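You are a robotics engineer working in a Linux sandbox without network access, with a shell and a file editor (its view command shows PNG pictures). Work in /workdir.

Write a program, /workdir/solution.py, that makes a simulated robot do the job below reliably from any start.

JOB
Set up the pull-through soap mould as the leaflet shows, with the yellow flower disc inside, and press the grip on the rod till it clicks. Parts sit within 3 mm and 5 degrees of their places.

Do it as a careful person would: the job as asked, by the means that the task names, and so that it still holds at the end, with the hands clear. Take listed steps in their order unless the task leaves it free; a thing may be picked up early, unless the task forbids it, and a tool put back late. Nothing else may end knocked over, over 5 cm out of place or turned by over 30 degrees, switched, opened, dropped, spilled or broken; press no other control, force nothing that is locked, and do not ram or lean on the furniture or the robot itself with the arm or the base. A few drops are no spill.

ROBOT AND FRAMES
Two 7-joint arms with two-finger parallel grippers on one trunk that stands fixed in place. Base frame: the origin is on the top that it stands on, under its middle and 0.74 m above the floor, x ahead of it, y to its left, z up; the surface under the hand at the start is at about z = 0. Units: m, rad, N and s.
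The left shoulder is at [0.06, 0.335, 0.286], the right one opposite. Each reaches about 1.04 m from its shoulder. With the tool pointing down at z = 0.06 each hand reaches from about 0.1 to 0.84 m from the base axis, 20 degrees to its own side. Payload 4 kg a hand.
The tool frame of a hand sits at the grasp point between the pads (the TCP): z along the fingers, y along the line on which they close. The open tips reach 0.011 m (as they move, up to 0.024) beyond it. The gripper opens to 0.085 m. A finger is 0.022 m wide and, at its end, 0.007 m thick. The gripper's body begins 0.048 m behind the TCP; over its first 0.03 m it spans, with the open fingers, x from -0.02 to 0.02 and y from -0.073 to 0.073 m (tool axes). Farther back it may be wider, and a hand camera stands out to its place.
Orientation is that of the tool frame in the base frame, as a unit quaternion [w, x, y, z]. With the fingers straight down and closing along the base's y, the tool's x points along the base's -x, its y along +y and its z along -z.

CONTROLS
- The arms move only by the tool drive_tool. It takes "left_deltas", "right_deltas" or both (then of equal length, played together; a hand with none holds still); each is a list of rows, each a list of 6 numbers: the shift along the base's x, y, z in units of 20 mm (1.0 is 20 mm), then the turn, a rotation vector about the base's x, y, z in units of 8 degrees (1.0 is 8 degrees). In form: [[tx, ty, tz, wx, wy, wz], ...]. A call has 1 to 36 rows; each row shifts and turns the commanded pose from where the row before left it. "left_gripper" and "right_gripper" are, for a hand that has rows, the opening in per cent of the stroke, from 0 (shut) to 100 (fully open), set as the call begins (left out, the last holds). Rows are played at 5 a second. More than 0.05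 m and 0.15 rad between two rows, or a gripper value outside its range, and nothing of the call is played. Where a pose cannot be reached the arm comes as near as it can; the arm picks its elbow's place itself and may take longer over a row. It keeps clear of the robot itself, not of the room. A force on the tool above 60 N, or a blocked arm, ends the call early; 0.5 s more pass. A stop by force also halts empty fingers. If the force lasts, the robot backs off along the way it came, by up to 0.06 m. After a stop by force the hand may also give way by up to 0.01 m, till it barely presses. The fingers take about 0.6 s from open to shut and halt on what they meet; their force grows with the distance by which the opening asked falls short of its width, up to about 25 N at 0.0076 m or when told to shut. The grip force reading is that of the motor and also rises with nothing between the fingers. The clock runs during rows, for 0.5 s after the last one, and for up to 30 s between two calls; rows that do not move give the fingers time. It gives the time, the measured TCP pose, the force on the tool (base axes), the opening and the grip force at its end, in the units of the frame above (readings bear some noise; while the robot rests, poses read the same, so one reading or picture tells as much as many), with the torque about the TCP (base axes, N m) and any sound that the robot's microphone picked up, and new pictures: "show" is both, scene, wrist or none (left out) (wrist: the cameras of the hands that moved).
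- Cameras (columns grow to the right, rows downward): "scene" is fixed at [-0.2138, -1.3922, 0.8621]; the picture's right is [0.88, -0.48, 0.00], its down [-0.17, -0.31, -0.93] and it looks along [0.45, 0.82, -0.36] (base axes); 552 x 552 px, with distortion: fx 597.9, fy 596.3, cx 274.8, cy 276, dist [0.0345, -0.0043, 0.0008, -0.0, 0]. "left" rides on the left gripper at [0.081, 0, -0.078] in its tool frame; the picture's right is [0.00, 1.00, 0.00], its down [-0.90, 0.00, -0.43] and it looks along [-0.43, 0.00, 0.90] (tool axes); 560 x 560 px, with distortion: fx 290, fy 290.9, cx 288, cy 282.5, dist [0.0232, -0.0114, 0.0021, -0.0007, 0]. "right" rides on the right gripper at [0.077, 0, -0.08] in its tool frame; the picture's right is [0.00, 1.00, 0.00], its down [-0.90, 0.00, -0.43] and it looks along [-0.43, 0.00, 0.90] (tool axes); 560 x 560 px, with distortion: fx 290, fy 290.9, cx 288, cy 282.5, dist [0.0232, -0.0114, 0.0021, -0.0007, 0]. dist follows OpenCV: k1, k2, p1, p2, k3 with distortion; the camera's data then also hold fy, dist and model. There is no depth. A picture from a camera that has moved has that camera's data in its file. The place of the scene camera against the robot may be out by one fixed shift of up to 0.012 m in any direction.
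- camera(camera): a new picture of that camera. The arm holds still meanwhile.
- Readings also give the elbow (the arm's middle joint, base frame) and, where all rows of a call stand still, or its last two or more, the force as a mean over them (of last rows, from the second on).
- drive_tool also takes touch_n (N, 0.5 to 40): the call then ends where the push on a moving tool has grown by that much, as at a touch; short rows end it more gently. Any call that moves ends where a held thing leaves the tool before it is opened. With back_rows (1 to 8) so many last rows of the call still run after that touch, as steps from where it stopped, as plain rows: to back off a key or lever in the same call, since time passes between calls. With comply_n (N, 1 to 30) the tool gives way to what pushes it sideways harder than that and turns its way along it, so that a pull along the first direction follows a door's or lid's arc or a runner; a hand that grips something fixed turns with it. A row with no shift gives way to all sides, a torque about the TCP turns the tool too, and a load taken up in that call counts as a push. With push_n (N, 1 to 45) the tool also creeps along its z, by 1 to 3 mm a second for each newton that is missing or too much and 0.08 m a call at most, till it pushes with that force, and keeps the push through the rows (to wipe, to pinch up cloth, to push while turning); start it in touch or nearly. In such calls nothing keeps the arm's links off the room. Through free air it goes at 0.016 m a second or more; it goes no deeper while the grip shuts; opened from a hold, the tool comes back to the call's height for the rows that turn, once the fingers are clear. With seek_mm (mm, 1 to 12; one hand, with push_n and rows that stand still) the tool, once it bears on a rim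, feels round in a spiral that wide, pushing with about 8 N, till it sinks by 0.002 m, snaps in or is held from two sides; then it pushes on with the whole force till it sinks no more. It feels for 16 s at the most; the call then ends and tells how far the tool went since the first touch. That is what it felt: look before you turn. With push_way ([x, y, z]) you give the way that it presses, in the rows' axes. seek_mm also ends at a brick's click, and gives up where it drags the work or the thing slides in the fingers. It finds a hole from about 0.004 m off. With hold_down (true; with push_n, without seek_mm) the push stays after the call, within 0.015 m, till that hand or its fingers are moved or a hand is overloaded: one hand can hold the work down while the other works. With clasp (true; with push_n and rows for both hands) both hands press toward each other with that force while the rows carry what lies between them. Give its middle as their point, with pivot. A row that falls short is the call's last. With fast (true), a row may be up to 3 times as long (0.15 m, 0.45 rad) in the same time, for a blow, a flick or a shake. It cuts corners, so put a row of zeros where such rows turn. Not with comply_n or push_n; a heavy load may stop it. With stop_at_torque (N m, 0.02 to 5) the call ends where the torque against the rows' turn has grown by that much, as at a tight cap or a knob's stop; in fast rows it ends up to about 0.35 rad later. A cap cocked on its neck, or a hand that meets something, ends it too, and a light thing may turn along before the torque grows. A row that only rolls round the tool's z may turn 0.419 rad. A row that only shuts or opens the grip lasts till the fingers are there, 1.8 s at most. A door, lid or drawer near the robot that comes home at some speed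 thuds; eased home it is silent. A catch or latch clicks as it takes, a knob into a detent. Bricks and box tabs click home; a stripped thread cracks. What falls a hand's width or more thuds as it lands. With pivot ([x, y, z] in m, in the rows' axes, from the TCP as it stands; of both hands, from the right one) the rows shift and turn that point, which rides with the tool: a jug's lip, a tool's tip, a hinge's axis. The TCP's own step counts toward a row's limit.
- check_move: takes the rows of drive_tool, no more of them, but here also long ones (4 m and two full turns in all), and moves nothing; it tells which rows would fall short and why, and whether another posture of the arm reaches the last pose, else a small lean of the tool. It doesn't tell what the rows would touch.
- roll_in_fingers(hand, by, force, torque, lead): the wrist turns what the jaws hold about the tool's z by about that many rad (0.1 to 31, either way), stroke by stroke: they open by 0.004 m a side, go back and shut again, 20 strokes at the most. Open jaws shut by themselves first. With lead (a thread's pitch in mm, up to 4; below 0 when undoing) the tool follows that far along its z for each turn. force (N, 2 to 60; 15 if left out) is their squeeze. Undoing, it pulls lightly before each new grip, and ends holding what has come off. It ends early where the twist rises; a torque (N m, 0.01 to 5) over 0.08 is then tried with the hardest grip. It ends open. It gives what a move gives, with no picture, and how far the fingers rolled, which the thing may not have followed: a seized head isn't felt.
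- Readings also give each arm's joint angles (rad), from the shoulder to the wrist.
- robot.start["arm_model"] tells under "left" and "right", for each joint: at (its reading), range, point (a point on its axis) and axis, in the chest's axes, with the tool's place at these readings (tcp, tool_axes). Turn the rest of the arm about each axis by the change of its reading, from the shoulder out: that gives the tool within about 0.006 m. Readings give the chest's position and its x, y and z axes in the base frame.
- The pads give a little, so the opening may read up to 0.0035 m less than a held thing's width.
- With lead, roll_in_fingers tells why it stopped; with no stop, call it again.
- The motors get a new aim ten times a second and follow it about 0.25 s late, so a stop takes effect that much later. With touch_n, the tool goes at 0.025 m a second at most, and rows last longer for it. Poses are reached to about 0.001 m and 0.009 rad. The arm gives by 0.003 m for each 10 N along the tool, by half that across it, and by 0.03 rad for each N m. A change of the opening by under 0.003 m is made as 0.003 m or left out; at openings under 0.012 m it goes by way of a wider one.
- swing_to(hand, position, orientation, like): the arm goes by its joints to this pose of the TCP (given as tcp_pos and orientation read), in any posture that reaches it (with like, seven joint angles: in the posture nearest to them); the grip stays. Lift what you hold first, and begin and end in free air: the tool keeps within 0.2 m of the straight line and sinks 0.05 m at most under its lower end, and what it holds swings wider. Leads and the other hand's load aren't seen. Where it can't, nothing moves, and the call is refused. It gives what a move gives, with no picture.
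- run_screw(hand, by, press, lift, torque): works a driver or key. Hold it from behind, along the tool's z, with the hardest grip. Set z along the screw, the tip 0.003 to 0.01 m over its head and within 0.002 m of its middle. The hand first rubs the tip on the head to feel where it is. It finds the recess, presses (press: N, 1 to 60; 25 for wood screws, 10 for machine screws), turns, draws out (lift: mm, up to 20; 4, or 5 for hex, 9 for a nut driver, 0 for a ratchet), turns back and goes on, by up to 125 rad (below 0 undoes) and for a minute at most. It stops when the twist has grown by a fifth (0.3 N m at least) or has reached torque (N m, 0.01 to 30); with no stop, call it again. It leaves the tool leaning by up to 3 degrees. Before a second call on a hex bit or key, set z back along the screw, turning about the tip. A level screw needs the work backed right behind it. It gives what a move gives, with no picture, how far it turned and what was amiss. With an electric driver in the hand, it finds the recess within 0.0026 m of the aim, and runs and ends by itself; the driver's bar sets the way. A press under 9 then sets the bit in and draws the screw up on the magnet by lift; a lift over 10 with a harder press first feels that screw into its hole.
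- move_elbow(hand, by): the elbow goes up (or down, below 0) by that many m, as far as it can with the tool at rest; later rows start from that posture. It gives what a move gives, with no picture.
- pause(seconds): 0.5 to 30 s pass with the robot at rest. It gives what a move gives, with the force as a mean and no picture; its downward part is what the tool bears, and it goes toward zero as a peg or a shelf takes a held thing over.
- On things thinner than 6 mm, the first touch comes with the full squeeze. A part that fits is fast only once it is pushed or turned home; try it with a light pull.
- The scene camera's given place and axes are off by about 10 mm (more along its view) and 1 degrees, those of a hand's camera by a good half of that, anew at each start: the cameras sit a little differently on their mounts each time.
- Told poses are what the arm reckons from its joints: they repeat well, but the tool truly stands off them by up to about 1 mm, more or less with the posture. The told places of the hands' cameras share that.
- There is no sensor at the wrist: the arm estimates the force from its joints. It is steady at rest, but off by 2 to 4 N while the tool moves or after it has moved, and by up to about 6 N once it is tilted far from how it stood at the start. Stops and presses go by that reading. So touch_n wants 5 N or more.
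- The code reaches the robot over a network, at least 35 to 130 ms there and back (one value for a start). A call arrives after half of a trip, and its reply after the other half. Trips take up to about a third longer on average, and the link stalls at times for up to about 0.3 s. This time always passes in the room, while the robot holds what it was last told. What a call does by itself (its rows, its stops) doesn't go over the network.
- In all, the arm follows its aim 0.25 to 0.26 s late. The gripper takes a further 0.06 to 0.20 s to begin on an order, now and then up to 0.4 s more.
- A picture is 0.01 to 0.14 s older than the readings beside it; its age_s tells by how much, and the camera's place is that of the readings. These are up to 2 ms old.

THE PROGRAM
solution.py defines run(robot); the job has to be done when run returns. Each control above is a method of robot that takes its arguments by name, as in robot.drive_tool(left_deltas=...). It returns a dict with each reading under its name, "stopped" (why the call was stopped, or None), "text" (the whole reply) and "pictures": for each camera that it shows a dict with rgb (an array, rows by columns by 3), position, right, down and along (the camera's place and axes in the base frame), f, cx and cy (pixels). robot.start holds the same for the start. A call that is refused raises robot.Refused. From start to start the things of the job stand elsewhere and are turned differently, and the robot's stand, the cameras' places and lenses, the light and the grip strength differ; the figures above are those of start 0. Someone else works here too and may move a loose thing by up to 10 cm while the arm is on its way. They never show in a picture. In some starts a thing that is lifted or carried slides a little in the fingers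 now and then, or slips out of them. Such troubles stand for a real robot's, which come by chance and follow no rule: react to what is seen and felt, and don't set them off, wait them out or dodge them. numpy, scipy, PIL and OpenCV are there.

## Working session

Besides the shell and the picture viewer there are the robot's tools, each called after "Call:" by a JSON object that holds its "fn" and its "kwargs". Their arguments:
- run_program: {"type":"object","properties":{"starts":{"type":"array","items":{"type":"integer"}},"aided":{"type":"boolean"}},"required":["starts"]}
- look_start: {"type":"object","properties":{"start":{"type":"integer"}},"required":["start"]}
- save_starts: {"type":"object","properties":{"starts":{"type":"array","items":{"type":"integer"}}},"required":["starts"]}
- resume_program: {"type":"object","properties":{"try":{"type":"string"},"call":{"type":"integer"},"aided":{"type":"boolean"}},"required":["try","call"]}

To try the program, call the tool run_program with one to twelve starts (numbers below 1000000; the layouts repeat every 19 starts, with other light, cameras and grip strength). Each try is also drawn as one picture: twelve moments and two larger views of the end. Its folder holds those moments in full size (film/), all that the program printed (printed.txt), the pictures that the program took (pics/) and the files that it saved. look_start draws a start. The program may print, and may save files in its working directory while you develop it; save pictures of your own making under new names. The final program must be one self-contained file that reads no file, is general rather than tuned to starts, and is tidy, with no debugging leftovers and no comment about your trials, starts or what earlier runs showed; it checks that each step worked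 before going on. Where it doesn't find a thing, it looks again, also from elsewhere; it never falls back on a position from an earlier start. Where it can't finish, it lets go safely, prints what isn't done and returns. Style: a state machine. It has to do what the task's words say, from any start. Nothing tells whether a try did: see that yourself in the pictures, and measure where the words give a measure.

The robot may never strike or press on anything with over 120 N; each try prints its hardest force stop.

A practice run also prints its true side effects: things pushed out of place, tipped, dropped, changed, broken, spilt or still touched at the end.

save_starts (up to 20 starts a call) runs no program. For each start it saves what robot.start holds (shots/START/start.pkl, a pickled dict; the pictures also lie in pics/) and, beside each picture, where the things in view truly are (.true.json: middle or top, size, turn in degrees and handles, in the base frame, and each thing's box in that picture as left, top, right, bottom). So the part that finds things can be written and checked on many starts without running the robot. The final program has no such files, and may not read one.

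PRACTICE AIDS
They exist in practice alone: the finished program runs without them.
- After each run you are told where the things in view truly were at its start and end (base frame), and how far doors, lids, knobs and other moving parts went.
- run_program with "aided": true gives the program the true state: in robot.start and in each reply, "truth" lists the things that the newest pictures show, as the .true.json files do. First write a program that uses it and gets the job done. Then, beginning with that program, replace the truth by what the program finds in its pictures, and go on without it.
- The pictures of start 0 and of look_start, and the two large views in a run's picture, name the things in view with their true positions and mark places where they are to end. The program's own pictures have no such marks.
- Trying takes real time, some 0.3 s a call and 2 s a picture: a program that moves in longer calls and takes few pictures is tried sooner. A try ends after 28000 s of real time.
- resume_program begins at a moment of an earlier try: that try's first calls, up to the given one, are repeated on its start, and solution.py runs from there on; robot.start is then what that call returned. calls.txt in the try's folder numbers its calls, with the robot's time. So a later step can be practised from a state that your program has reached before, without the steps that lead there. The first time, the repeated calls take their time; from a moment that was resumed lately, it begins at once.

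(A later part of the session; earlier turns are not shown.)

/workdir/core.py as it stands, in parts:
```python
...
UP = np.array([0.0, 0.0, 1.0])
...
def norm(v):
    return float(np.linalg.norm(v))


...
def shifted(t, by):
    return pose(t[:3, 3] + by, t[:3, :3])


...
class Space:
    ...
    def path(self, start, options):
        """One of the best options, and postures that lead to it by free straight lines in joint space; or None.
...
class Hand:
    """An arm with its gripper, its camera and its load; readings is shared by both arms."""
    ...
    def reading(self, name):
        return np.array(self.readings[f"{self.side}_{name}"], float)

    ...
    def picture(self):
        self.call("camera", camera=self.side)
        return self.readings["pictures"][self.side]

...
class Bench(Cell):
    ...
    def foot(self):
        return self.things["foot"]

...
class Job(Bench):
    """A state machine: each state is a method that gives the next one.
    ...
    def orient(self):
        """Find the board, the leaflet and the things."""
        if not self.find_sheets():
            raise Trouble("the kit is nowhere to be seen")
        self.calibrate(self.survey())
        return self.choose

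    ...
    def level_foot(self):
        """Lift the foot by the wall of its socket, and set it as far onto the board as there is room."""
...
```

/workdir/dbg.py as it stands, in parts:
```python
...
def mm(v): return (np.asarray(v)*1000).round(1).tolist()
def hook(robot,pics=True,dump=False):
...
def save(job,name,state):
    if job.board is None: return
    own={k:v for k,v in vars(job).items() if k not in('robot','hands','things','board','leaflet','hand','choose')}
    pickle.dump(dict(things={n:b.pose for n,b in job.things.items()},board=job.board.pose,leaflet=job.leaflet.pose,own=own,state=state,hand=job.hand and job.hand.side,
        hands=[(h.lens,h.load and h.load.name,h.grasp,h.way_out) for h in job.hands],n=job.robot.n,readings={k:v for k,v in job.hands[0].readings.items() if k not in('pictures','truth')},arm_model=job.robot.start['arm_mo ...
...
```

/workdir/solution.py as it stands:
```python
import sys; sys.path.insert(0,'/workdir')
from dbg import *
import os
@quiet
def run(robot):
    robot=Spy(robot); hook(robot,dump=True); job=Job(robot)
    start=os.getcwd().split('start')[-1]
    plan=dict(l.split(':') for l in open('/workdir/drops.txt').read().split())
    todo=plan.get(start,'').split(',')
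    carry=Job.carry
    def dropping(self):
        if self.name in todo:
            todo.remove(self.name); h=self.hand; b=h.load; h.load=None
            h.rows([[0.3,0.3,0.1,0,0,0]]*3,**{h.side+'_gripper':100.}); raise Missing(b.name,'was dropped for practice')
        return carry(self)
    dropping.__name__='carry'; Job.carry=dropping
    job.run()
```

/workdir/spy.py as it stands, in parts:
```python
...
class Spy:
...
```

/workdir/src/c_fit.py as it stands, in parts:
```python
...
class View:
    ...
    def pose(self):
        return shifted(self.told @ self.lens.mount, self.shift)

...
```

View /workdir/v/a.png

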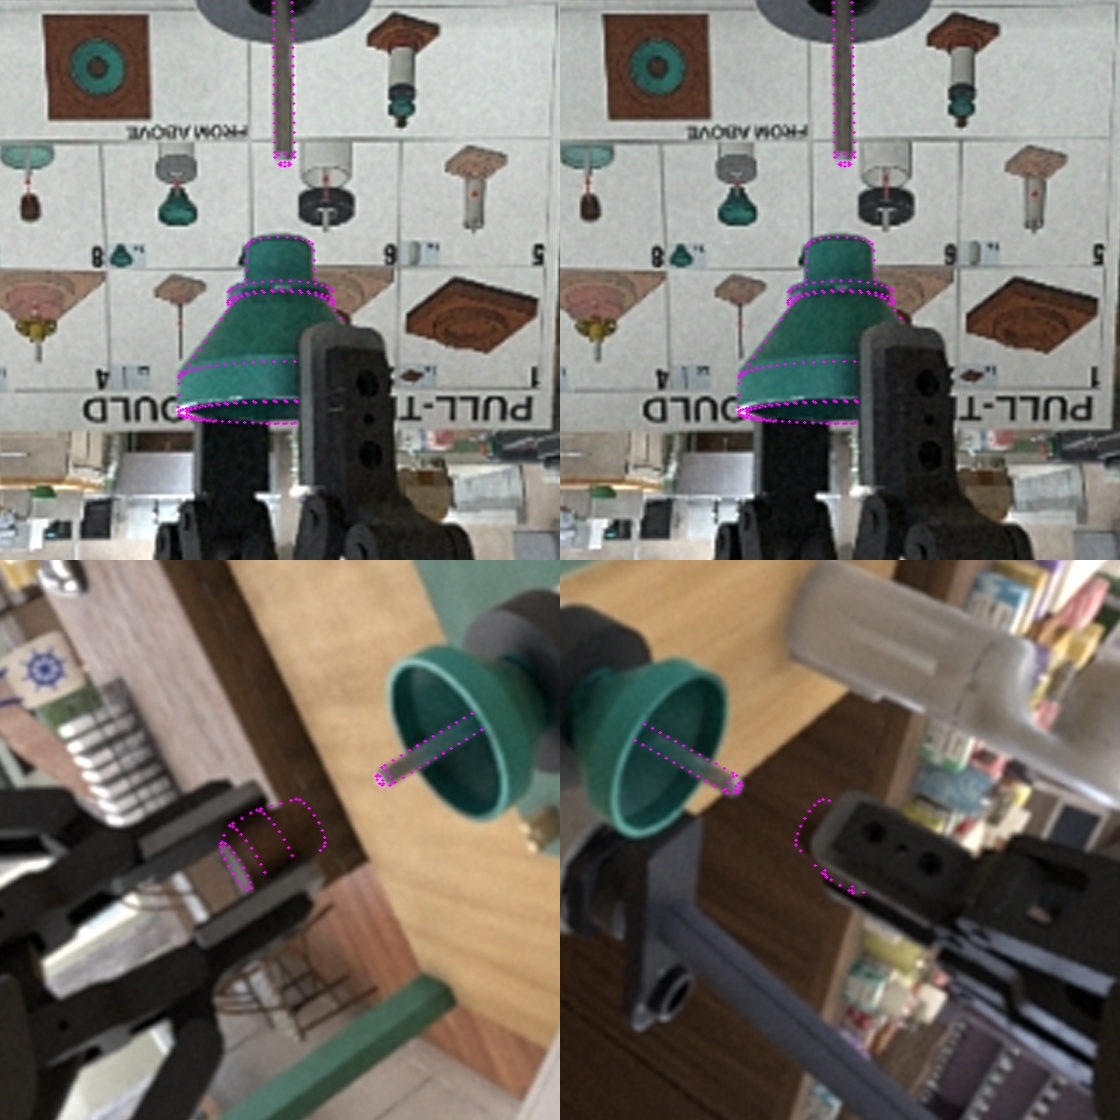

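```bash
cd /workdir && cat > dev_sag.py <<'EOF'
import sys; sys.path.insert(0,'/workdir')
from dbg import *
@quiet
def run(robot):
    robot=Spy(robot); hook(robot,dump=True); job=Job(robot)
    job.orient()
    drive=Hand.drive
    def show(h,tag):
        h.picture(); t=robot.truth
        f=t['column mould foot']; b=t.get('column mould kit board')
        print(tag,'tcp',mm(h.pose[:3,3]),'foot',mm(f['centre']),f['tilt'],'model',mm(job.foot.middle),'board',b and mm(b['centre']),h.reading('force'),h.opening)
    def noted(h,goal,**k):
        if h.load and not getattr(job,'done',0):
            job.done=1; here=h.pose; show(h,'held')
            for up in (0,0.01,0.02,0.03): drive(h,shifted(goal,UP*up),**k); show(h,'up %.0f'%(1000*up))
            drive(h,goal,**k); show(h,'back'); return False
        r=drive(h,goal,**k)
        if h.load: show(h,'drive')
        return r
    Hand.drive=noted
    job.level_foot()
EOF
cp dev_sag.py solution.py; cat src/c_fit.py | sed -n 150,297p
```

```text
    @property
    def tilt(self):
        return angle(self.axis, UP)

    @property
    def middle(self):
        return self.at(self.shape.height / 2)

    @property
    def lowest(self):
        return apply(self.pose, self.shape.skin)[:, 2].min()

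    @property
    def evidence(self):
        """How much the edges that were found outweigh those that were missed."""
        return self.seen * (self.support - 0.25)

    @property
    def reversed(self):
        """The pose with the ends changed round."""
        return self.pose @ pose(UP * self.shape.height, about("x", 180))

    def at(self, height):
        return self.place + height * self.axis

    def edges(self, view, others=(), pitch=3.0):
        """The visible edge points, their pixels and normals, and the pixels that they move per m."""
        eye = view.pose[:3, 3]
        distance = norm(self.middle - eye)
        if not view.within(view.project(apply(self.pose, self.shape.skin))).any():
            return None
        points, tangents = self.shape.edges(apply(inverse(self.pose), eye), pitch * distance / view.matrix[0, 0])
        points, tangents = apply(self.pose, points), tangents @ self.pose[:3, :3].T
        moved = view.project(points + 1e-4 * np.vstack([np.zeros(3), np.eye(3)])[:, None])
        pixels, slopes = moved[0], (moved[1:] - moved[0]) / 1e-4
        along = np.einsum("nk,knj->nj", tangents, slopes)
        normals = unit(along)[:, ::-1] * [1, -1]
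        keep = view.within(pixels, 4) & (np.linalg.norm(along, axis=1) * distance > 0.15 * view.matrix[0, 0])
        keep[keep] = ~view.hidden(points[keep], [b for b in others if b.name != self.name])
        if keep.sum() < 8:
            return None
        return points[keep], pixels[keep], normals[keep], np.einsum("nj,knj->nk", normals, slopes)[keep]

    def match(self, view, pixels, normals, reach):
        """Along each normal, the offset in pixels of the picture's matching edge, and its weight from 0 to 1.

        An edge has to show the body's colour on the sides where the body lies, unless it is the shiny rod.
        With a long reach, all points first vote on a common shift.
        """
        steps = np.arange(-reach - 2, reach + 2.01, 0.5)
        line = pixels[:, None] + normals[:, None] * steps[:, None]
        aside = (normals[:, ::-1] * [1, -1])[:, None, None] * np.array([-1.2, 0, 1.2])[:, None]
        colours = sample(view.image, line[:, :, None] + aside).mean(axis=2)
        slope = np.linalg.norm(colours[:, 4:-2] - colours[:, 2:-4], axis=2) / (25 + colours.mean(axis=(1, 2)))[:, None]
        before, here, after = slope[:, :-2], slope[:, 1:-1], slope[:, 2:]
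        steps = steps[4:-4]

        like = sample(view.likeness(self.name), line)
        rays = view.rays(np.vstack([pixels - 1.5 * normals, pixels + 1.5 * normals])) @ self.pose[:3, :3]
        inside = np.isfinite(self.shape.hit(apply(inverse(self.pose), view.pose[:3, 3]), rays)).reshape(2, -1, 1)
        like = np.stack([np.maximum(like[:, :-8], like[:, 1:-7]), np.maximum(like[:, 8:], like[:, 7:-1])])
        agreement = np.where(inside, np.maximum(0.3 + 0.7 * like, 0.85 * (self.name == "rod")), 1 - 0.7 * like).prod(axis=0)
        clear = np.where((here >= before) & (here > after), np.clip((here - 0.015) / 0.07, 0, 1), 0) * agreement

        common = np.zeros(len(pixels))
        if reach > 3:
            shifts = np.mgrid[-reach:reach + 1, -reach:reach + 1].reshape(2, -1).T
            shifts = shifts[np.linalg.norm(shifts, axis=1) <= reach]
            blurred = cv2.blur(cv2.dilate(clear, np.ones((1, 3))), (3, 1))
            columns = np.round(2 * (normals @ shifts.T + reach)).astype(int)
            votes = np.take_along_axis(blurred, columns, axis=1).sum(axis=0)
            common = normals @ shifts[np.argmax(votes * (1 - 0.2 * np.linalg.norm(shifts, axis=1) / reach))]
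        window = min(reach, 3)
        merit = clear * (0.15 + here) * np.exp(-((steps - common[:, None]) / window) ** 2)
        best = np.arange(len(pixels)), merit.argmax(axis=1)
        bend = np.minimum(before[best] - 2 * here[best] + after[best], -1e-9)
        offset = steps[best[1]] + np.clip(0.25 * (before[best] - after[best]) / bend, -0.25, 0.25)
        return offset, clear[best] / (1 + ((offset - common) / (0.35 * window)) ** 2)


def fit(bodies, views, reaches=(5, 3, 2, 2), others=(), lenses=(), play=0.0):
    """Move the bodies till their edges lie on those of the views.

    The mounts of the given lenses are corrected along with them, and each view
    may shift by about play (m). Each body's support becomes the share of its
    visible edges that was found.
    """
    first_view, first_mount = 6 * len(bodies), 6 * len(bodies) + 3 * len(views)
    size = first_mount + 6 * len(lenses)
    for reach in reaches:
        matrix, vector = np.zeros((size, size)), np.zeros(size)

        def prior(first, certainty, error):
            span = slice(first, first + len(error))
            matrix[span, span] += certainty
            vector[span] += certainty @ error

        for i, body in enumerate(bodies):
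            prior(6 * i, body.certainty, np.r_[body.expected[:3, 3] - body.place,
                                               rotation_vector(body.expected[:3, :3] @ body.pose[:3, :3].T)])
            found = [np.zeros(0)]
            for j, view in enumerate(views):
                edges = body.edges(view, [*bodies, *others], 3 if reach <= 3 else 4.5)
                if edges is None:
                    continue
                points, pixels, normals, slopes = edges
                offset, weight = body.match(view, pixels, normals, reach)
                found.append(weight)
                weight = weight * weight.mean()
                columns = [np.arange(6) + 6 * i, np.arange(3) + first_view + 3 * j]
                blocks = [slopes, np.cross(points - body.place, slopes), -slopes]
                if view.lens in lenses:
                    camera = view.pose
                    columns.append(np.arange(6) + first_mount + 6 * lenses.index(view.lens))
                    blocks += [-slopes @ camera[:3, :3], -np.cross(points - camera[:3, 3], slopes) @ camera[:3, :3]]
                columns, jacobian = np.concatenate(columns), np.hstack(blocks)
                matrix[np.ix_(columns, columns)] += jacobian.T * weight @ jacobian
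                vector[columns] += jacobian.T @ (weight * offset)
            found = np.concatenate(found)
            body.support, body.seen = found.sum() / max(len(found), 20), len(found)
        for j, view in enumerate(views):
            prior(first_view + 3 * j, np.eye(3) / max(play, 1e-6) ** 2, -view.shift)
        for k, lens in enumerate(lenses):
            prior(first_mount + 6 * k, np.diag(1 / np.repeat([6 * MM, 0.012], 3) ** 2),
                  -np.r_[lens.mount[:3, 3], rotation_vector(lens.mount[:3, :3])])
        step = np.linalg.solve(matrix, vector)
        for i, body in enumerate(bodies):
            body.pose = pose(body.place + step[6 * i:6 * i + 3], rotation(step[6 * i + 3:6 * i + 6]) @ body.pose[:3, :3])
        for j, view in enumerate(views):
            view.shift = view.shift + step[first_view + 3 * j:][:3]
        for k, lens in enumerate(lenses):
            change = step[first_mount + 6 * k:][:6]
            lens.mount = lens.mount @ pose(change[:3], rotation(change[3:]))
    for view in views:
        view.shift = np.zeros(3)


def fit_among(body, trials, views, others):
    """Fit the body from whichever of the trial poses agrees best with the views; the first is the likeliest."""
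    rivals = [copy.copy(body) for _ in trials]
    for rival, where in zip(rivals, trials):
        rival.pose = rival.expected = where
    first = rivals[0]
    for reaches, kept in (((6, 3), 3), ((4, 3, 2, 2), 1)):
        for rival in rivals:
            fit([rival], views, reaches, others, play=MM)
        rivals = sorted(rivals, key=lambda rival: -rival.evidence - 0.01 * rival.seen * (rival is first))[:kept]
    vars(body).update(vars(rivals[0]))
```

Call:
{"fn": "run_program", "kwargs": {"starts": [58,12], "aided": true}}

```text
start 58: the program crashed; ended at 79 s after 36 calls; force stops 0; side effects: none; picture: runs/030_start58/film.png
truly, at the start (base frame, m): column mould foot middle [0.17, -0.073, 0.027], turned 91.0 degrees; mould end cap middle [0.357, 0.212, 0.023], turned 165.0 degrees; pull rod middle [0.38, -0.039, 0.032], turned 1.0 degrees; flower pattern disc middle [0.282, 0.321, 0.018], turned 2.0 degrees; mould pipe middle [0.382, 0.419, 0.069], turned 94.0 degrees; guide collar middle [0.21, 0.027, 0.018], turned -94.0 degrees; pouring spout middle [0.302, -0.175, 0.019], turned 50.0 degrees; rod grip middle [0.361, 0.118, 0.022], turned -176.0 degrees; leaflet middle [0.53, 0.135, 0.133], turned -90.0 degrees; column mould kit board middle [0.282, 0.137, 0.018], turned -89.0 degrees; star pattern disc middle [0.235, 0.239, 0.018], turned -89.0 degrees; leaflet middle [0.506, 0.135, 0.773], turned 90.0 degrees; leaflet middle [0.506, -0.293, 0.773], turned 90.0 degrees; wheel pattern disc middle [0.232, 0.383, 0.018], turned -89.0 degrees
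truly, at the end (base frame, m): column mould foot middle [0.168, -0.073, 0.027], turned 98.0 degrees; mould end cap middle [0.357, 0.212, 0.023], turned 165.0 degrees; pull rod middle [0.38, -0.039, 0.032], turned 1.0 degrees; flower pattern disc middle [0.282, 0.321, 0.018], turned 2.0 degrees; guide collar middle [0.21, 0.027, 0.018], turned -94.0 degrees; pouring spout middle [0.306, -0.177, 0.019], turned 28.0 degrees; rod grip middle [0.361, 0.118, 0.022], turned -176.0 degrees; column mould kit board middle [0.282, 0.137, 0.018], turned -89.0 degrees; star pattern disc middle [0.235, 0.239, 0.018], turned -89.0 degrees; leaflet middle [0.53, 0.135, 0.133], turned -90.0 degrees; wheel pattern disc middle [0.232, 0.383, 0.018], turned -89.0 degrees
Traceback (most recent call last):
  File "/workdir/dbg.py", line 66, in g
    try: f(robot)
         ~^^^^^^^
  File "solution.py", line 21, in run
    job.level_foot()
    ~~~~~~~~~~~~~~^^
  File "/workdir/dbg.py", line 41, in g
    return f(self)
  File "/workdir/core.py", line 1840, in level_foot
    hand.drive(hand.bringing(where), pace=0.005)
    ~~~~~~~~~~^^^^^^^^^^^^^^^^^^^^^^^^^^^^^^^^^^
  File "solution.py", line 15, in noted
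    for up in (0,0.01,0.02,0.03): drive(h,shifted(goal,UP*up),**k); show(h,'up %.0f'%(1000*up))
                                  ~~~~~^^^^^^^^^^^^^^^^^^^^^^^^^^^
  File "/workdir/core.py", line 1145, in drive
    stopped = self.rows([np.r_[shift / 0.02, np.degrees(turn) / 8] / count] * count, **options)
  File "/workdir/core.py", line 1137, in rows
    return self.call("drive_tool", **{f"{self.side}_deltas": np.asarray(rows, float).tolist()}, **options)
           ~~~~~~~~~^^^^^^^^^^^^^^^^^^^^^^^^^^^^^^^^^^^^^^^^^^^^^^^^^^^^^^^^^^^^^^^^^^^^^^^^^^^^^^^^^^^^^^
  File "/workdir/core.py", line 1127, in call
    raise Missing(body.name, "slipped out of the fingers")
core.Missing: the foot slipped out of the fingers

start 12: the program ran to its end; ended at 108 s after 53 calls; force stops 0; side effects: none; picture: runs/030_start12/film.png
truly, at the start (base frame, m): column mould foot middle [0.145, 0.081, 0.026], turned 155.0 degrees; mould end cap middle [0.371, 0.126, 0.023], turned -4.0 degrees; pull rod middle [0.374, -0.093, 0.032], turned 0.0 degrees; flower pattern disc middle [0.258, 0.253, 0.018], turned 178.0 degrees; mould pipe middle [0.161, 0.288, 0.069], turned 166.0 degrees; guide collar middle [0.24, -0.04, 0.018], turned -90.0 degrees; pouring spout middle [0.186, -0.134, 0.033], turned 116.0 degrees; rod grip middle [0.295, -0.013, 0.022], turned 97.0 degrees; leaflet middle [0.53, 0.085, 0.133], turned -90.0 degrees; column mould kit board middle [0.28, 0.085, 0.018], turned -90.0 degrees; star pattern disc middle [0.235, 0.188, 0.018], turned -90.0 degrees; wheel pattern disc middle [0.235, 0.332, 0.018], turned -90.0 degrees
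truly, at the end (base frame, m): column mould foot middle [0.186, 0.082, 0.028], turned 156.0 degrees; mould end cap middle [0.371, 0.126, 0.023], turned -4.0 degrees; pull rod middle [0.374, -0.093, 0.032], turned 0.0 degrees; flower pattern disc middle [0.258, 0.253, 0.018], turned 178.0 degrees; mould pipe middle [0.161, 0.288, 0.069], turned 166.0 degrees; guide collar middle [0.24, -0.04, 0.018], turned -90.0 degrees; pouring spout middle [0.186, -0.134, 0.033], turned 116.0 degrees; rod grip middle [0.295, -0.013, 0.022], turned 97.0 degrees; column mould kit board middle [0.28, 0.085, 0.018], turned -90.0 degrees; star pattern disc middle [0.235, 0.188, 0.018], turned -90.0 degrees; wheel pattern disc middle [0.235, 0.332, 0.018], turned -90.0 degrees; leaflet middle [0.53, 0.085, 0.133], turned -90.0 degrees
held tcp [121.6, 109.8, 57.5] foot [146.0, 81.0, 26.0] 7 model [145.4, 81.1, 26.2] board [280.0, 85.0, 18.0] [-1.9 -1.2 -0.2] 0.0144
up 0 tcp [128.3, 109.7, 72.9] foot [148.0, 83.0, 36.0] 4 model [148.4, 81.6, 38.6] board [280.0, 85.0, 18.0] [-0.4 -0.6 -9.2] 0.0148
up 10 tcp [126.9, 109.8, 84.0] foot [146.0, 82.0, 47.0] 4 model [147.1, 81.3, 50.1] board [280.0, 85.0, 18.0] [-0.2 -0.9 -8.9] 0.0148
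up 20 tcp [127.8, 109.4, 94.2] foot [147.0, 82.0, 57.0] 5 model [147.5, 80.8, 60.1] board [280.0, 85.0, 18.0] [-0.5 -1.1 -9.6] 0.0148
up 30 tcp [127.9, 108.9, 103.8] foot [147.0, 81.0, 66.0] 4 model [148.1, 80.5, 69.9] board [280.0, 85.0, 18.0] [-0.2 -1.  -8.9] 0.0148
back tcp [126.9, 109.7, 72.8] foot [146.0, 82.0, 35.0] 5 model [147.0, 81.4, 38.6] board [280.0, 85.0, 18.0] [-0.6 -0.3 -8.3] 0.0148
drive tcp [169.4, 109.1, 73.6] foot [188.0, 81.0, 36.0] 5 model [189.1, 80.6, 39.4] board [280.0, 85.0, 18.0] [ 0.  -1.2 -9.3] 0.0148
drive tcp [167.0, 110.2, 64.6] foot [187.0, 82.0, 29.0] 1 model [187.0, 81.5, 30.7] board [280.0, 85.0, 18.0] [-2.7  0.1 -2.7] 0.0144
```

```bash
cd /workdir && cat runs/030_start58/log.txt | cut -c1-230; python3 -c "
from PIL import Image
import glob
f=sorted(glob.glob('/workdir/runs/030_start58/pics/*right.png')+glob.glob('/workdir/runs/030_start58/pics/*left.png'))[-2:]; print(f)
ims=[Image.open(n) for n in f]
W=Image.new('RGB',(1120,560))
for i,m in enumerate(ims): W.paste(m,(560*i,0))
W.save('/workdir/v/a.png')"
```

```text
== orient None None #0 t0 real 0
== level_foot None None #21 t40 real 47
  fit1 #26 | foot d[-0.6 1.2 0.0] 0.1° t2.7 s0.65/574 err[-0.5 -1.1 -0.1] T2
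  fit2 #28 | foot d[0.1 0.0 0.0] 0.1° t2.7 s0.56/637 err[-0.4 -1.1 -0.1] T2
  fit3 #30 | foot d[0.1 0.2 0.0] 0.1° t2.7 s0.53/701 err[-0.3 -0.9 -0.1] T2
held tcp [192.3, -48.6, 62.1] foot [170.0, -73.0, 27.0] 2 model [169.7, -73.9, 26.9] board [282.0, 137.0, 18.0] [ 0.  -0.1  1.3] 0.0145
up 0 tcp [194.6, -48.0, 73.6] foot [171.0, -72.0, 37.0] 5 model [170.7, -72.8, 38.9] board [282.0, 137.0, 18.0] [-0.2  1.8 -6.4] 0.0147
   #36 drive_tool stopped in row 3 (left hand): the held thing left the tool; the commanded pose is now the measured one
['/workdir/runs/030_start58/pics/042_left.png', '/workdir/runs/030_start58/pics/045_left.png']
```

View /workdir/v/a.png

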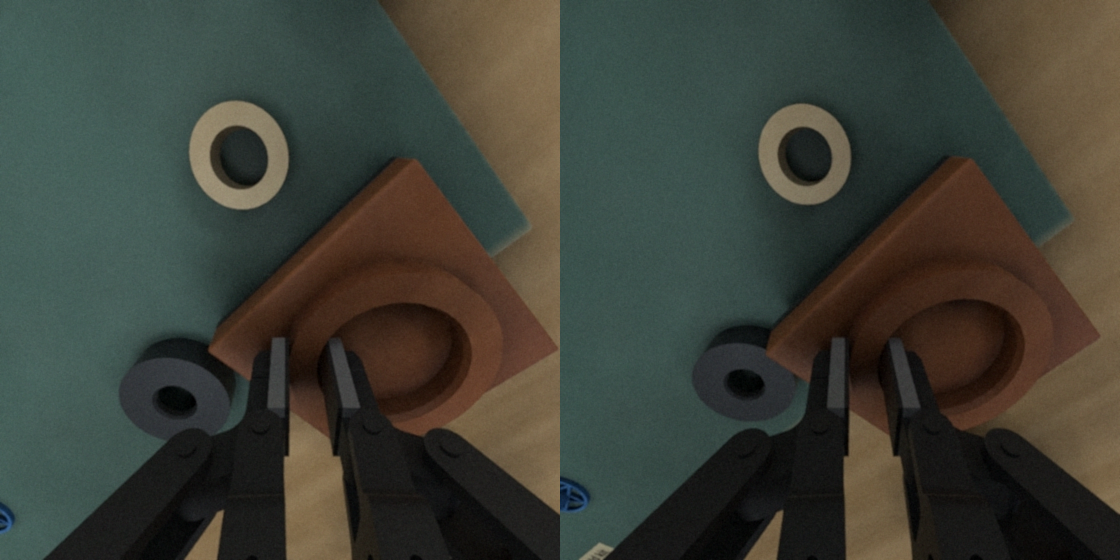

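```bash
cd /workdir && cat src/e_plan.py | sed -n 60,233p; cat ed.py; cat mock.py
```

```text
def clearances(obstacles, tools, points):
    """For each tool pose and each obstacle, the least distance of the tool's points from it, up to 5 cm."""
    placed = points @ tools[:, :3, :3].transpose(0, 2, 1) + tools[:, None, :3, 3]
    middle = (points.min(axis=0) + points.max(axis=0)) / 2
    bound = np.linalg.norm(points - middle, axis=1).max()
    middles = tools[:, :3, :3] @ middle + tools[:, :3, 3]
    least = np.full((len(tools), len(obstacles)), 0.05)
    for k, obstacle in enumerate(obstacles):
        near = obstacle.distance(middles) < bound + 0.05
        if near.any():
            least[near, k] = obstacle.distance(placed[near]).min(axis=1, initial=0.05)
    return least


def clearance(obstacles, tools, points):
    return clearances(obstacles, tools, points).min(axis=1, initial=0.05)


class Space:
    """Tells how much room one arm has, with its hand and load, among given obstacles."""

    def __init__(self, kinematics, obstacles, points):
        self.kinematics, self.obstacles, self.points = kinematics, obstacles, points
        self.pedestal = pedestal(kinematics)

    def link_rooms(self, q):
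        """For each posture, the links' distances from each obstacle, the pedestal and the hand; and the tool poses."""
        tools, centres, radii = self.kinematics.links(q)
        hand = np.concatenate([tools[:, None, :3, 3] + tools[:, None, :3, :3] @ p
                               for p in ([0, 0, -0.02], [0.06, 0, -0.1], [0, 0, -0.1])], axis=1)
        rooms = [(obstacle.distance(centres) - radii).min(axis=1) for obstacle in self.obstacles] + [
            (self.pedestal.distance(centres[:, 12:]) - radii[12:]).min(axis=1),
            np.linalg.norm(hand[:, :, None] - centres[:, None, :7], axis=3).min(axis=(1, 2)) - 0.11]
        return np.transpose(rooms), tools

    def rooms(self, q):
        """For each posture, the links' and the hand's distances from each obstacle."""
        rooms, tools = self.link_rooms(q)
        return np.hstack([rooms, clearances(self.obstacles + [self.pedestal], tools, self.points)])

    def hand_room(self, tools):
        return clearance(self.obstacles + [self.pedestal], tools, self.points)

    def options(self, runs, penalty=0.0):
        """The ways in which the arm can follow one of the runs of tool poses, best first."""
        kinematics = self.kinematics
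        hand_room = np.full(len(runs), np.inf)
        for step in reversed(range(runs.shape[1])):
            free = hand_room > MM
            hand_room[free] = np.minimum(hand_room[free], self.hand_room(runs[free, step]))
        free = np.flatnonzero(hand_room > MM)
        q, index, swivel = kinematics.solve(runs[free, 0])
        if not len(q):
            return []
        index = free[index]
        first = q = kinematics.follow(q, runs[index, 0])[0]
        good, slack, room = np.ones(len(q), bool), np.full(len(q), 0.4), np.full(len(q), 0.04)
        for step in range(runs.shape[1]):
            q, reached = kinematics.follow(q, runs[index, step], 3)
            good &= reached
            slack, room = np.minimum(slack, kinematics.slack(q)), np.minimum(room, self.link_rooms(q)[0].min(axis=1))
        cost = ((penalty + 100 * np.maximum(0.015 - hand_room, 0))[index]
                + 40 * (0.04 - room) + 5 * (0.4 - slack) + np.abs(swivel) / 80)
        good &= (slack > 0.1) & (room > 0.01)
        return [Option(cost[i], index[i], first[i]) for i in np.argsort(cost) if good[i]]

    def path(self, start, options):
        """One of the best options, and postures that lead to it by free straight lines in joint space; or None.

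        Trees grow from both ends. With time they take in worse options, and pass closer to the obstacles.
        Near an end, the path may be as close to each obstacle as that end is.
        """
        free = self.rooms(np.array([option.posture for option in options[:500]])).min(axis=1) > -0.002
        options = list(itertools.compress(options, free))
        options = options[:10] + options[10:40:3] + options[40:400:12]
        ends = np.array([start] + [option.posture for option in options])
        rooms_at_ends, margin = self.rooms(ends), 0.02

        def free_part(a, b):
            line = np.linspace(a, b, int(effort(b - a) / 0.025) + 2)
            for first in range(1, len(line), 12):
                piece = line[first:first + 12]
                needed = (rooms_at_ends - 0.002 + 0.08 * effort(piece[:, None] - ends)[..., None]).min(axis=1)
                blocked = np.flatnonzero((self.rooms(piece) < np.minimum(needed, margin)).any(axis=1))
                if len(blocked):
                    return line[1:first + blocked[0] - 1], False
            return line[1:], True

        def grow(tree, aim):
            route = tree[effort(np.array([route[-1] for route in tree]) - aim).argmin()]
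            line, whole = free_part(route[-1], aim)
            for q in line[::-8][::-1]:
                route = route + [q]
                tree.append(route)
            return route, whole

        outward, inward, waiting = [[start]], [], list(options)
        for step in range(600 if options else 0):
            margin = max(0.02 - step / 15000, 0.008)
            while waiting and waiting[0].cost < options[0].cost + 1 + (step / 60) ** 2:
                option = waiting.pop(0)
                inward.append([option, option.posture])
                if free_part(start, option.posture)[1]:
                    return option, [start, option.posture]
            tree, other = (inward, outward) if step % 2 else (outward, inward)
            near = grow(tree, self.beside(tree[RANDOM.integers(len(tree))][-1]))[0]
            far, met = grow(other, near[-1])
            if met:
                (option, *back), route = (near, far) if step % 2 else (far, near)
                route, short = route[1:] + back[-2::-1], [start]
                while route:
                    reach = next(k for k in reversed(range(len(route))) if not k or free_part(short[-1], route[k])[1])
                    short, route = short + [route[reach]], route[reach + 1:]
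                return option, short
        return None

    def beside(self, q):
        """A random posture near this one: with the joints moved anyhow, or with the tool mainly shifted up and back."""
        tool = self.kinematics.forward(q[None])[0][0]
        if RANDOM.random() < 0.3:
            q = q + RANDOM.normal(0, 0.1, 7) / JOINT_WEIGHT
        else:
            goal = shifted(tool, RANDOM.normal(0.04 * (UP - tool[:3, 2]), 0.07))
            q = self.kinematics.follow(q[None] + RANDOM.normal(0, 0.15, 7), goal[None], 2)[0][0]
        return np.clip(q, *self.kinematics.limits.T + [[0.08], [-0.08]])


Option = collections.namedtuple("Option", "cost index posture")
JOINT_WEIGHT = np.array([0.35, 0.45, 0.3, 0.4, 0.25, 0.3, 0.1])
DRUMS = {"foot": [(42.3, 0, 38)], "rod": [(8, 0, 4), (3, 0, 186)],
         "spout": [(10, 0, 14), (15, 14, 20), (21, 20, 28), (28, 28, 47)],
         **{name: [(21.5, 0, 3), (7.5, 0, 17)] for name in ("disc", "star", "wheel")}}


def effort(change):
    """About how far a change of the joint angles moves the arm, in m."""
    return np.abs(change) @ JOINT_WEIGHT


def columns(options):
    """The options' costs, indices and postures as arrays."""
    return (np.array(column) for column in zip(*options))


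def pedestal(kinematics):
    return Drum(pose(kinematics.shoulder * [1, 1, 0]), 0.048, 0, 0.3)


def standing_things(leaflet):
    """The robot's mast and the leaflet's stand; leaflet is the sheet's frame at the middle of its lower edge."""
    return [Block.between((-0.12, -0.045, 0), (0.08, 0.045, 0.14)),
            Block.between((-0.03, -0.03, 0), (0.03, 0.03, 0.85), pose((0, 0, 0.1), about("y", -11)), extra=0.005),
            Block.between((-0.006, -0.22, 0), (0.2, 0.22, 0.335), leaflet)]


def room(leaflet):
    """The bench, the shelf above it and the furniture around it."""
    shelf = leaflet[0, 3] - 0.045
    return [Block.between((-2, -2, -1), (2, 2, 0)),
            Block.between((shelf, -2, 0.6), (2, 2, 2)),
            Block.between((shelf, -2, 0.48), (2, -0.38, 2)),
            Block.between((shelf, 0.62, 0.48), (2, 2, 2)),
            Block.between((shelf + 0.22, -2, 0), (2, 2, 2)),
            Block.between((-2, -2, 0), (-0.35, 2, 2)),
            Block.between((-2, 0.71, 0), (2, 2, 2)),
            Block.between((-2, -2, 0), (2, -0.46, 0.22))]


def fixtures(board):
    """The kit's board, with the rod's cradle and the ring on it; board is the frame under the board's middle."""
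    return [Block.between((-0.13, -0.29, -0.1), (0.13, 0.29, BOARD_TOP), board),
            Drum(board @ pose((-0.02, -0.22, 0)), 0.0185, 0, 0.025, 0.002),
            *(Block(board @ pose((0.094, y, 0.018)), (0.015, 0.006, 0.018), 0.002) for y in (-0.11, -0.246))]
def sub(path,a,b,n=1):
    s=open(path).read(); assert s.count(a)==n,(path,a,s.count(a)); open(path,'w').write(s.replace(a,b))
def between(path,a,b,new):
    s=open(path).read(); i=s.index(a); j=s.index(b,i+1) if b else len(s); open(path,'w').write(s[:i]+new+s[j:])
A,B,C,D,E,F,G,H=('/workdir/src/'+n+'.py' for n in('a_base','b_shapes','c_fit','d_find','e_plan','f_hand','g_cell','h_job'))
# kinematic stand-in for the robot: exercises the planning without pictures
import sys; sys.path.insert(0,'/workdir')
import core,pickle,json,time,functools
from core import *
from dv import NAMES
np.set_printoptions(suppress=True,linewidth=200,precision=3)
class Mock:
    class Refused(Exception): pass
    def __init__(s,layout):
        s.start=pickle.load(open('/workdir/shots/%d/start.pkl'%layout,'rb')); s.n=0; s.t=0
        s.k={h:Kinematics(s.start,h) for h in SIDES}; s.q={h:np.array(s.start[h+'_joint angles']) for h in SIDES}; s.o={h:0.085 for h in SIDES}; s.width=0.02; s.job=None; s.worst=[]
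        s.start.update(s.reply())
    def tool(s,h): return s.k[h].forward(s.q[h][None])[0][0]
    def reply(s,stopped=None):
        d={'stopped':stopped,'text':'','t':s.t}; s.n+=1
        for h in SIDES:
            t=s.tool(h); d[h+'_tcp_pos']=t[:3,3]; d[h+'_orientation']=np.roll(Rotation.from_matrix(t[:3,:3]).as_quat(),1); d[h+'_joint angles']=s.q[h]; d[h+'_opening']=s.o[h]; d[h+'_force']=np.zeros(3); d[h+'_torque']=np.zeros(3)
        return d
    def swing_to(s,hand,position,orientation,like):
        s.t+=1.5+np.abs(s.q[hand]-like).max(); s.q[hand]=np.array(like); return s.reply()
    def pause(s,seconds): s.t+=seconds; return s.reply()
    def drive_tool(s,**k):
        for h in SIDES:
            if h+'_deltas' not in k: continue
            t=s.tool(h)
            if h+'_gripper' in k: s.o[h]=k[h+'_gripper']*0.00085 or s.width
            for r in k[h+'_deltas']:
                t=pose(t[:3,3]+np.array(r[:3])*0.02,rotation(np.radians(8*np.array(r[3:])))@t[:3,:3]); q,ok=s.k[h].follow(s.q[h][None],t[None]); s.q[h]=q[0]; s.t+=0.2
                if not ok[0] or s.k[h].slack(q[0])<0: print('   !! out of range',h,q[0]); break
        s.t+=0.6
        return s.reply()
REFS={int(r['path'].split('start')[1].split('/')[0])%19:r for r in pickle.load(open('/workdir/refs.pkl','rb'))}
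def fake_among(body,trials,views,others): body.pose=trials[0]; body.support=1
core.fit_among=fake_among
class Dry(Job):
    def __init__(s,layout):
        super().__init__(Mock(layout)); s.layout=layout; s.poses=dict(REFS[layout]['poses']); s.robot.job=s
        for t in json.load(open('/workdir/shots/%d/pics/000_scene.true.json'%layout))['things']:
            n=NAMES.get(t['name'])
            if n=='pipe' and t['tilt']>45:
                R=about('z',t['yaw'])@about('y',90); s.poses[n]=pose(np.array(t['centre'])-R[:,2]*0.06,R)
    def find_sheets(s):
        s.board,s.leaflet=(Body(n,s.poses[n]) for n in('board','leaflet'))
        for h in s.hands: h.drive(shifted(h.pose,[-0.05,0,0]),pace=0.02)
        return True
    def calibrate(s,views): s.things={n:Body(n,s.poses[n]) for n in THINGS}; s.lost=[]
    def look(s,hand): return None
    def refit(s,bodies,views,*a):
        for b in bodies: b.support=1
    def review(s,*a): pass
    def take(s,body,plans):
        for h in s.hands:
            def sf(o,h=h):
                if o>0: s.robot.width=next(p.width for p in plans if p.opening==o)
                Hand.set_fingers(h,o)
            h.set_fingers=sf
        try: return super().take(body,plans)
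        finally:
            s.robot.width=0
            for h in s.hands: del h.set_fingers
    def forget(s,name):
        if name in s.things: s.poses[name]=s.things[name].pose
        super().forget(name)
    def look_for(s,name):
        b=Body(name,s.poses[name]); t=b.tilt; rests=0
        rest={'disc':0 if t<80 else 135 if t<160 else 180,'collar':0 if t<78 else 90 if t<110 else 180,'cap':0 if t<60 else 90 if t<115 else 180,'spout':0 if t<12 else 63 if t<130 else 180,'grip':0 if t<30 else 82 if t<140 else 180}.get(name,90)
        s.things[name]=s.lay(name,b.middle,bearing(b.axis),rest); print('   settled',name,round(t),'->',rest,b.middle); return []
    def lay(s,name,xy,yaw,tilt):
        b=Body(name,pose(axes=about('z',yaw)@about('y',tilt)))
        inside=(s.board.shape.plate[1,:2]-np.abs(apply(inverse(s.board.pose),np.r_[xy[:2],0])[:2])).min()
        b.pose=shifted(b.pose,np.r_[xy[:2]-b.middle[:2],BOARD_TOP*(inside>0)-b.lowest]); return b
_path=Space.path
def checked_path(self,start,options):
    r=_path(self,start,options)
    if r:
        q=np.vstack([np.linspace(a,b,30) for a,b in zip(r[1],r[1][1:])]); m=self.rooms(q); k=m.min(axis=0).argmin()
        if m.min()<0.0: print('tight %.0f mm obstacle %d/%d at %d/%d'%(m.min()*1000,k%(len(self.obstacles)+2),len(self.obstacles),m[:,k].argmin(),len(q)))
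    return r
Space.path=checked_path
def timed(job,verbose=True):
    log=[]
    for st in 'orient level_foot fetch carry aim seat press inspect recover finish give_up set_aside'.split():
        if not hasattr(job,st): continue
        def wrap(f):
            @functools.wraps(f)
            def g():
                t=time.process_time(); n=job.robot.n
                try: return f()
                finally: log.append('%s/%s/%s %.0fs'%(f.__name__,job.name,job.hand and job.hand.side[0],time.process_time()-t))
            return g
        setattr(job,st,wrap(getattr(job,st)))
    return log
def one(layout):
    import io
    out=io.StringIO()
    with contextlib.redirect_stdout(out):
        job=Dry(layout); log=timed(job); t=time.process_time(); job.run()
    lines=[l for l in out.getvalue().split('\n') if l and not l.startswith(('RESULT','   '))]
    return '%d: seated %d cpu %.0f t %.0f calls %d hands %s | %s | slow %s'%(layout,len(job.stack),time.process_time()-t,job.robot.t,job.robot.n,''.join(l.split('/')[2][0] for l in log if l.startswith('seat')),' ; '.join(dict.fromkeys(lines)),[l for l in log if float(l.split()[-1][:-1])>12])
if __name__=='__main__':
    from multiprocessing import Pool
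    for o in Pool(2).imap(one,[int(a) for a in sys.argv[1:]] or range(19)): print(o,flush=True)
```

```bash
cd /workdir && cat > t34.py <<'EOF'
import glob,re,collections,numpy as np
S=collections.defaultdict(list)
for f in sorted(glob.glob('runs/02[4-9]_*/log.txt')):
    st=None
    for l in open(f):
        if l.startswith('=='): st=l.split()[1]
        elif l.startswith('  fit') or l.startswith('  among'):
            for m in re.finditer(r'\| (\w+) d\[.*?\] \S+ t\S+ s([\d.]+)/(\d+)(?: err\[(.*?)\])?',l):
                if m[4]: S[st,l.split()[0].rstrip('0123456789'),m[1]].append((float(m[2]),np.linalg.norm([float(x) for x in m[4].split()]),f.split('/')[1]))
for k in sorted(S):
    v=sorted(S[k]); print(k,len(v),' '.join('%.2f(%.0f)'%x[:2] for x in v[:9]),'| med %.2f'%np.median([x[0] for x in v]), '| big err',[(round(x[0],2),round(x[1]),x[2]) for x in v if x[1]>4.5][:4])
EOF
python3 t34.py
```

```text
('aim', 'among', 'cap') 28 0.53(1) 0.54(1) 0.55(1) 0.56(1) 0.56(2) 0.57(1) 0.57(1) 0.57(2) 0.58(1) | med 0.60 | big err []
('aim', 'among', 'collar') 48 0.41(1) 0.47(1) 0.47(1) 0.48(1) 0.48(2) 0.49(1) 0.49(1) 0.50(0) 0.50(0) | med 0.53 | big err []
('aim', 'among', 'disc') 26 0.49(0) 0.49(1) 0.49(1) 0.52(1) 0.53(1) 0.53(1) 0.55(1) 0.55(1) 0.55(1) | med 0.57 | big err []
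('aim', 'among', 'grip') 38 0.37(1) 0.37(1) 0.40(1) 0.40(1) 0.40(1) 0.42(1) 0.42(1) 0.42(2) 0.43(1) | med 0.49 | big err []
('aim', 'among', 'pipe') 50 0.37(1) 0.38(2) 0.39(1) 0.40(1) 0.40(1) 0.40(1) 0.41(0) 0.41(1) 0.41(1) | med 0.46 | big err []
('aim', 'among', 'rod') 167 0.43(3) 0.44(35) 0.46(35) 0.46(36) 0.47(34) 0.48(1) 0.48(34) 0.48(36) 0.49(34) | med 0.65 | big err [(0.44, 35, '024_start2'), (0.46, 35, '024_start10'), (0.46, 36, '024_start5'), (0.47, 34, '024_start10')]
('aim', 'among', 'spout') 49 0.46(1) 0.48(1) 0.49(1) 0.51(1) 0.51(1) 0.51(2) 0.53(1) 0.53(1) 0.53(1) | med 0.60 | big err []
('aim', 'fit', 'cap') 136 0.36(1) 0.40(1) 0.41(0) 0.41(1) 0.42(1) 0.42(1) 0.42(1) 0.43(1) 0.43(2) | med 0.56 | big err []
('aim', 'fit', 'collar') 96 0.38(2) 0.39(1) 0.41(1) 0.42(2) 0.42(2) 0.43(1) 0.43(1) 0.46(0) 0.46(0) | med 0.55 | big err []
('aim', 'fit', 'disc') 26 0.37(1) 0.39(0) 0.40(1) 0.41(2) 0.44(1) 0.46(1) 0.46(1) 0.49(0) 0.49(1) | med 0.51 | big err []
('aim', 'fit', 'foot') 56 0.44(0) 0.45(1) 0.46(1) 0.47(1) 0.49(1) 0.50(0) 0.50(1) 0.50(1) 0.50(1) | med 0.58 | big err []
('aim', 'fit', 'grip') 38 0.26(1) 0.26(1) 0.28(0) 0.31(1) 0.36(1) 0.36(2) 0.38(0) 0.38(1) 0.39(1) | med 0.42 | big err []
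('aim', 'fit', 'pipe') 98 0.28(1) 0.29(1) 0.30(1) 0.30(1) 0.31(1) 0.31(1) 0.32(1) 0.34(1) 0.34(1) | med 0.49 | big err []
('aim', 'fit', 'rod') 167 0.41(3) 0.43(35) 0.45(3) 0.45(34) 0.47(34) 0.47(34) 0.47(36) 0.48(34) 0.48(35) | med 0.64 | big err [(0.43, 35, '024_start2'), (0.45, 34, '024_start5'), (0.47, 34, '024_start2'), (0.47, 34, '024_start10')]
('aim', 'fit', 'spout') 49 0.41(1) 0.41(1) 0.41(1) 0.42(1) 0.44(1) 0.46(1) 0.46(1) 0.47(1) 0.49(1) | med 0.56 | big err []
('fetch', 'fit', 'cap') 94 0.04(52) 0.04(69) 0.28(7) 0.29(4) 0.30(5) 0.59(0) 0.59(1) 0.60(1) 0.62(1) | med 0.72 | big err [(0.04, 52, '024_start2'), (0.04, 69, '028_start58'), (0.28, 7, '029_start58'), (0.3, 5, '029_start58')]
('fetch', 'fit', 'collar') 78 0.52(0) 0.53(1) 0.53(1) 0.53(1) 0.54(0) 0.54(1) 0.54(1) 0.54(2) 0.56(1) | med 0.64 | big err []
('fetch', 'fit', 'disc') 87 0.40(1) 0.46(1) 0.47(1) 0.50(0) 0.51(2) 0.53(2) 0.54(1) 0.55(1) 0.55(2) | med 0.65 | big err []
('fetch', 'fit', 'grip') 117 0.35(0) 0.35(1) 0.35(2) 0.36(0) 0.36(0) 0.37(1) 0.37(2) 0.37(2) 0.38(1) | med 0.51 | big err []
('fetch', 'fit', 'pipe') 84 0.28(0) 0.28(0) 0.35(0) 0.38(1) 0.43(0) 0.44(1) 0.47(1) 0.48(1) 0.48(1) | med 0.62 | big err []
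('fetch', 'fit', 'rod') 108 0.32(2) 0.33(2) 0.36(2) 0.37(2) 0.39(1) 0.39(1) 0.39(2) 0.39(2) 0.39(4) | med 0.62 | big err []
('fetch', 'fit', 'spout') 81 0.42(1) 0.43(2) 0.50(1) 0.53(2) 0.56(2) 0.57(1) 0.59(1) 0.61(1) 0.63(1) | med 0.70 | big err []
('inspect', 'among', 'cap') 29 0.56(1) 0.56(1) 0.58(1) 0.59(1) 0.60(1) 0.60(1) 0.61(1) 0.62(1) 0.62(1) | med 0.67 | big err []
('inspect', 'among', 'collar') 24 0.54(2) 0.55(1) 0.56(0) 0.57(1) 0.58(1) 0.58(1) 0.59(1) 0.59(2) 0.60(1) | med 0.62 | big err []
('inspect', 'among', 'disc') 28 0.05(2) 0.06(2) 0.37(2) 0.38(1) 0.39(1) 0.40(1) 0.40(1) 0.41(0) 0.41(0) | med 0.43 | big err []
('inspect', 'among', 'grip') 86 0.09(19) 0.19(19) 0.40(1) 0.41(2) 0.44(1) 0.46(1) 0.47(1) 0.47(1) 0.47(2) | med 0.59 | big err [(0.09, 19, '024_start10'), (0.19, 19, '024_start10')]
('inspect', 'among', 'pipe') 30 0.26(3) 0.31(4) 0.35(3) 0.43(2) 0.55(1) 0.60(1) 0.61(1) 0.61(1) 0.61(2) | med 0.64 | big err []
('inspect', 'among', 'rod') 203 0.16(150) 0.17(151) 0.21(145) 0.27(1) 0.27(1) 0.28(156) 0.31(5) 0.32(12) 0.33(8) | med 0.60 | big err [(0.16, 150, '028_start63'), (0.17, 151, '028_start63'), (0.21, 145, '028_start68'), (0.28, 156, '028_start68')]
('inspect', 'among', 'spout') 24 0.50(1) 0.54(1) 0.55(1) 0.56(1) 0.57(1) 0.57(1) 0.57(2) 0.58(1) 0.59(1) | med 0.60 | big err []
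('inspect', 'fit', 'cap') 29 0.48(2) 0.55(1) 0.55(1) 0.57(1) 0.58(0) 0.59(1) 0.59(1) 0.59(1) 0.60(1) | med 0.66 | big err []
('inspect', 'fit', 'collar') 24 0.54(1) 0.55(1) 0.56(0) 0.57(0) 0.57(1) 0.58(1) 0.59(1) 0.59(1) 0.60(1) | med 0.61 | big err []
('inspect', 'fit', 'disc') 28 0.05(2) 0.05(2) 0.37(2) 0.38(1) 0.39(2) 0.40(0) 0.40(0) 0.40(1) 0.40(1) | med 0.43 | big err []
('inspect', 'fit', 'foot') 502 0.45(1) 0.45(1) 0.46(1) 0.47(1) 0.48(2) 0.48(2) 0.48(2) 0.49(2) 0.49(2) | med 0.57 | big err []
('inspect', 'fit', 'grip') 86 0.07(20) 0.18(20) 0.38(1) 0.42(2) 0.44(1) 0.45(1) 0.45(2) 0.46(2) 0.47(1) | med 0.59 | big err [(0.07, 20, '024_start10'), (0.18, 20, '024_start10')]
('inspect', 'fit', 'pipe') 30 0.25(4) 0.34(5) 0.37(3) 0.44(2) 0.54(1) 0.58(0) 0.59(1) 0.59(2) 0.60(1) | med 0.64 | big err [(0.34, 5, '028_start75')]
('inspect', 'fit', 'rod') 203 0.16(150) 0.17(150) 0.19(145) 0.24(1) 0.25(1) 0.27(156) 0.28(11) 0.30(6) 0.30(12) | med 0.59 | big err [(0.16, 150, '028_start63'), (0.17, 150, '028_start63'), (0.19, 145, '028_start68'), (0.27, 156, '028_start68')]
('inspect', 'fit', 'spout') 24 0.46(1) 0.51(0) 0.53(1) 0.54(1) 0.54(1) 0.55(1) 0.55(1) 0.56(0) 0.57(1) | med 0.58 | big err []
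('level_foot', 'fit', 'foot') 67 0.47(2) 0.49(1) 0.50(1) 0.51(1) 0.55(2) 0.56(1) 0.57(1) 0.57(1) 0.57(1) | med 0.68 | big err []
```

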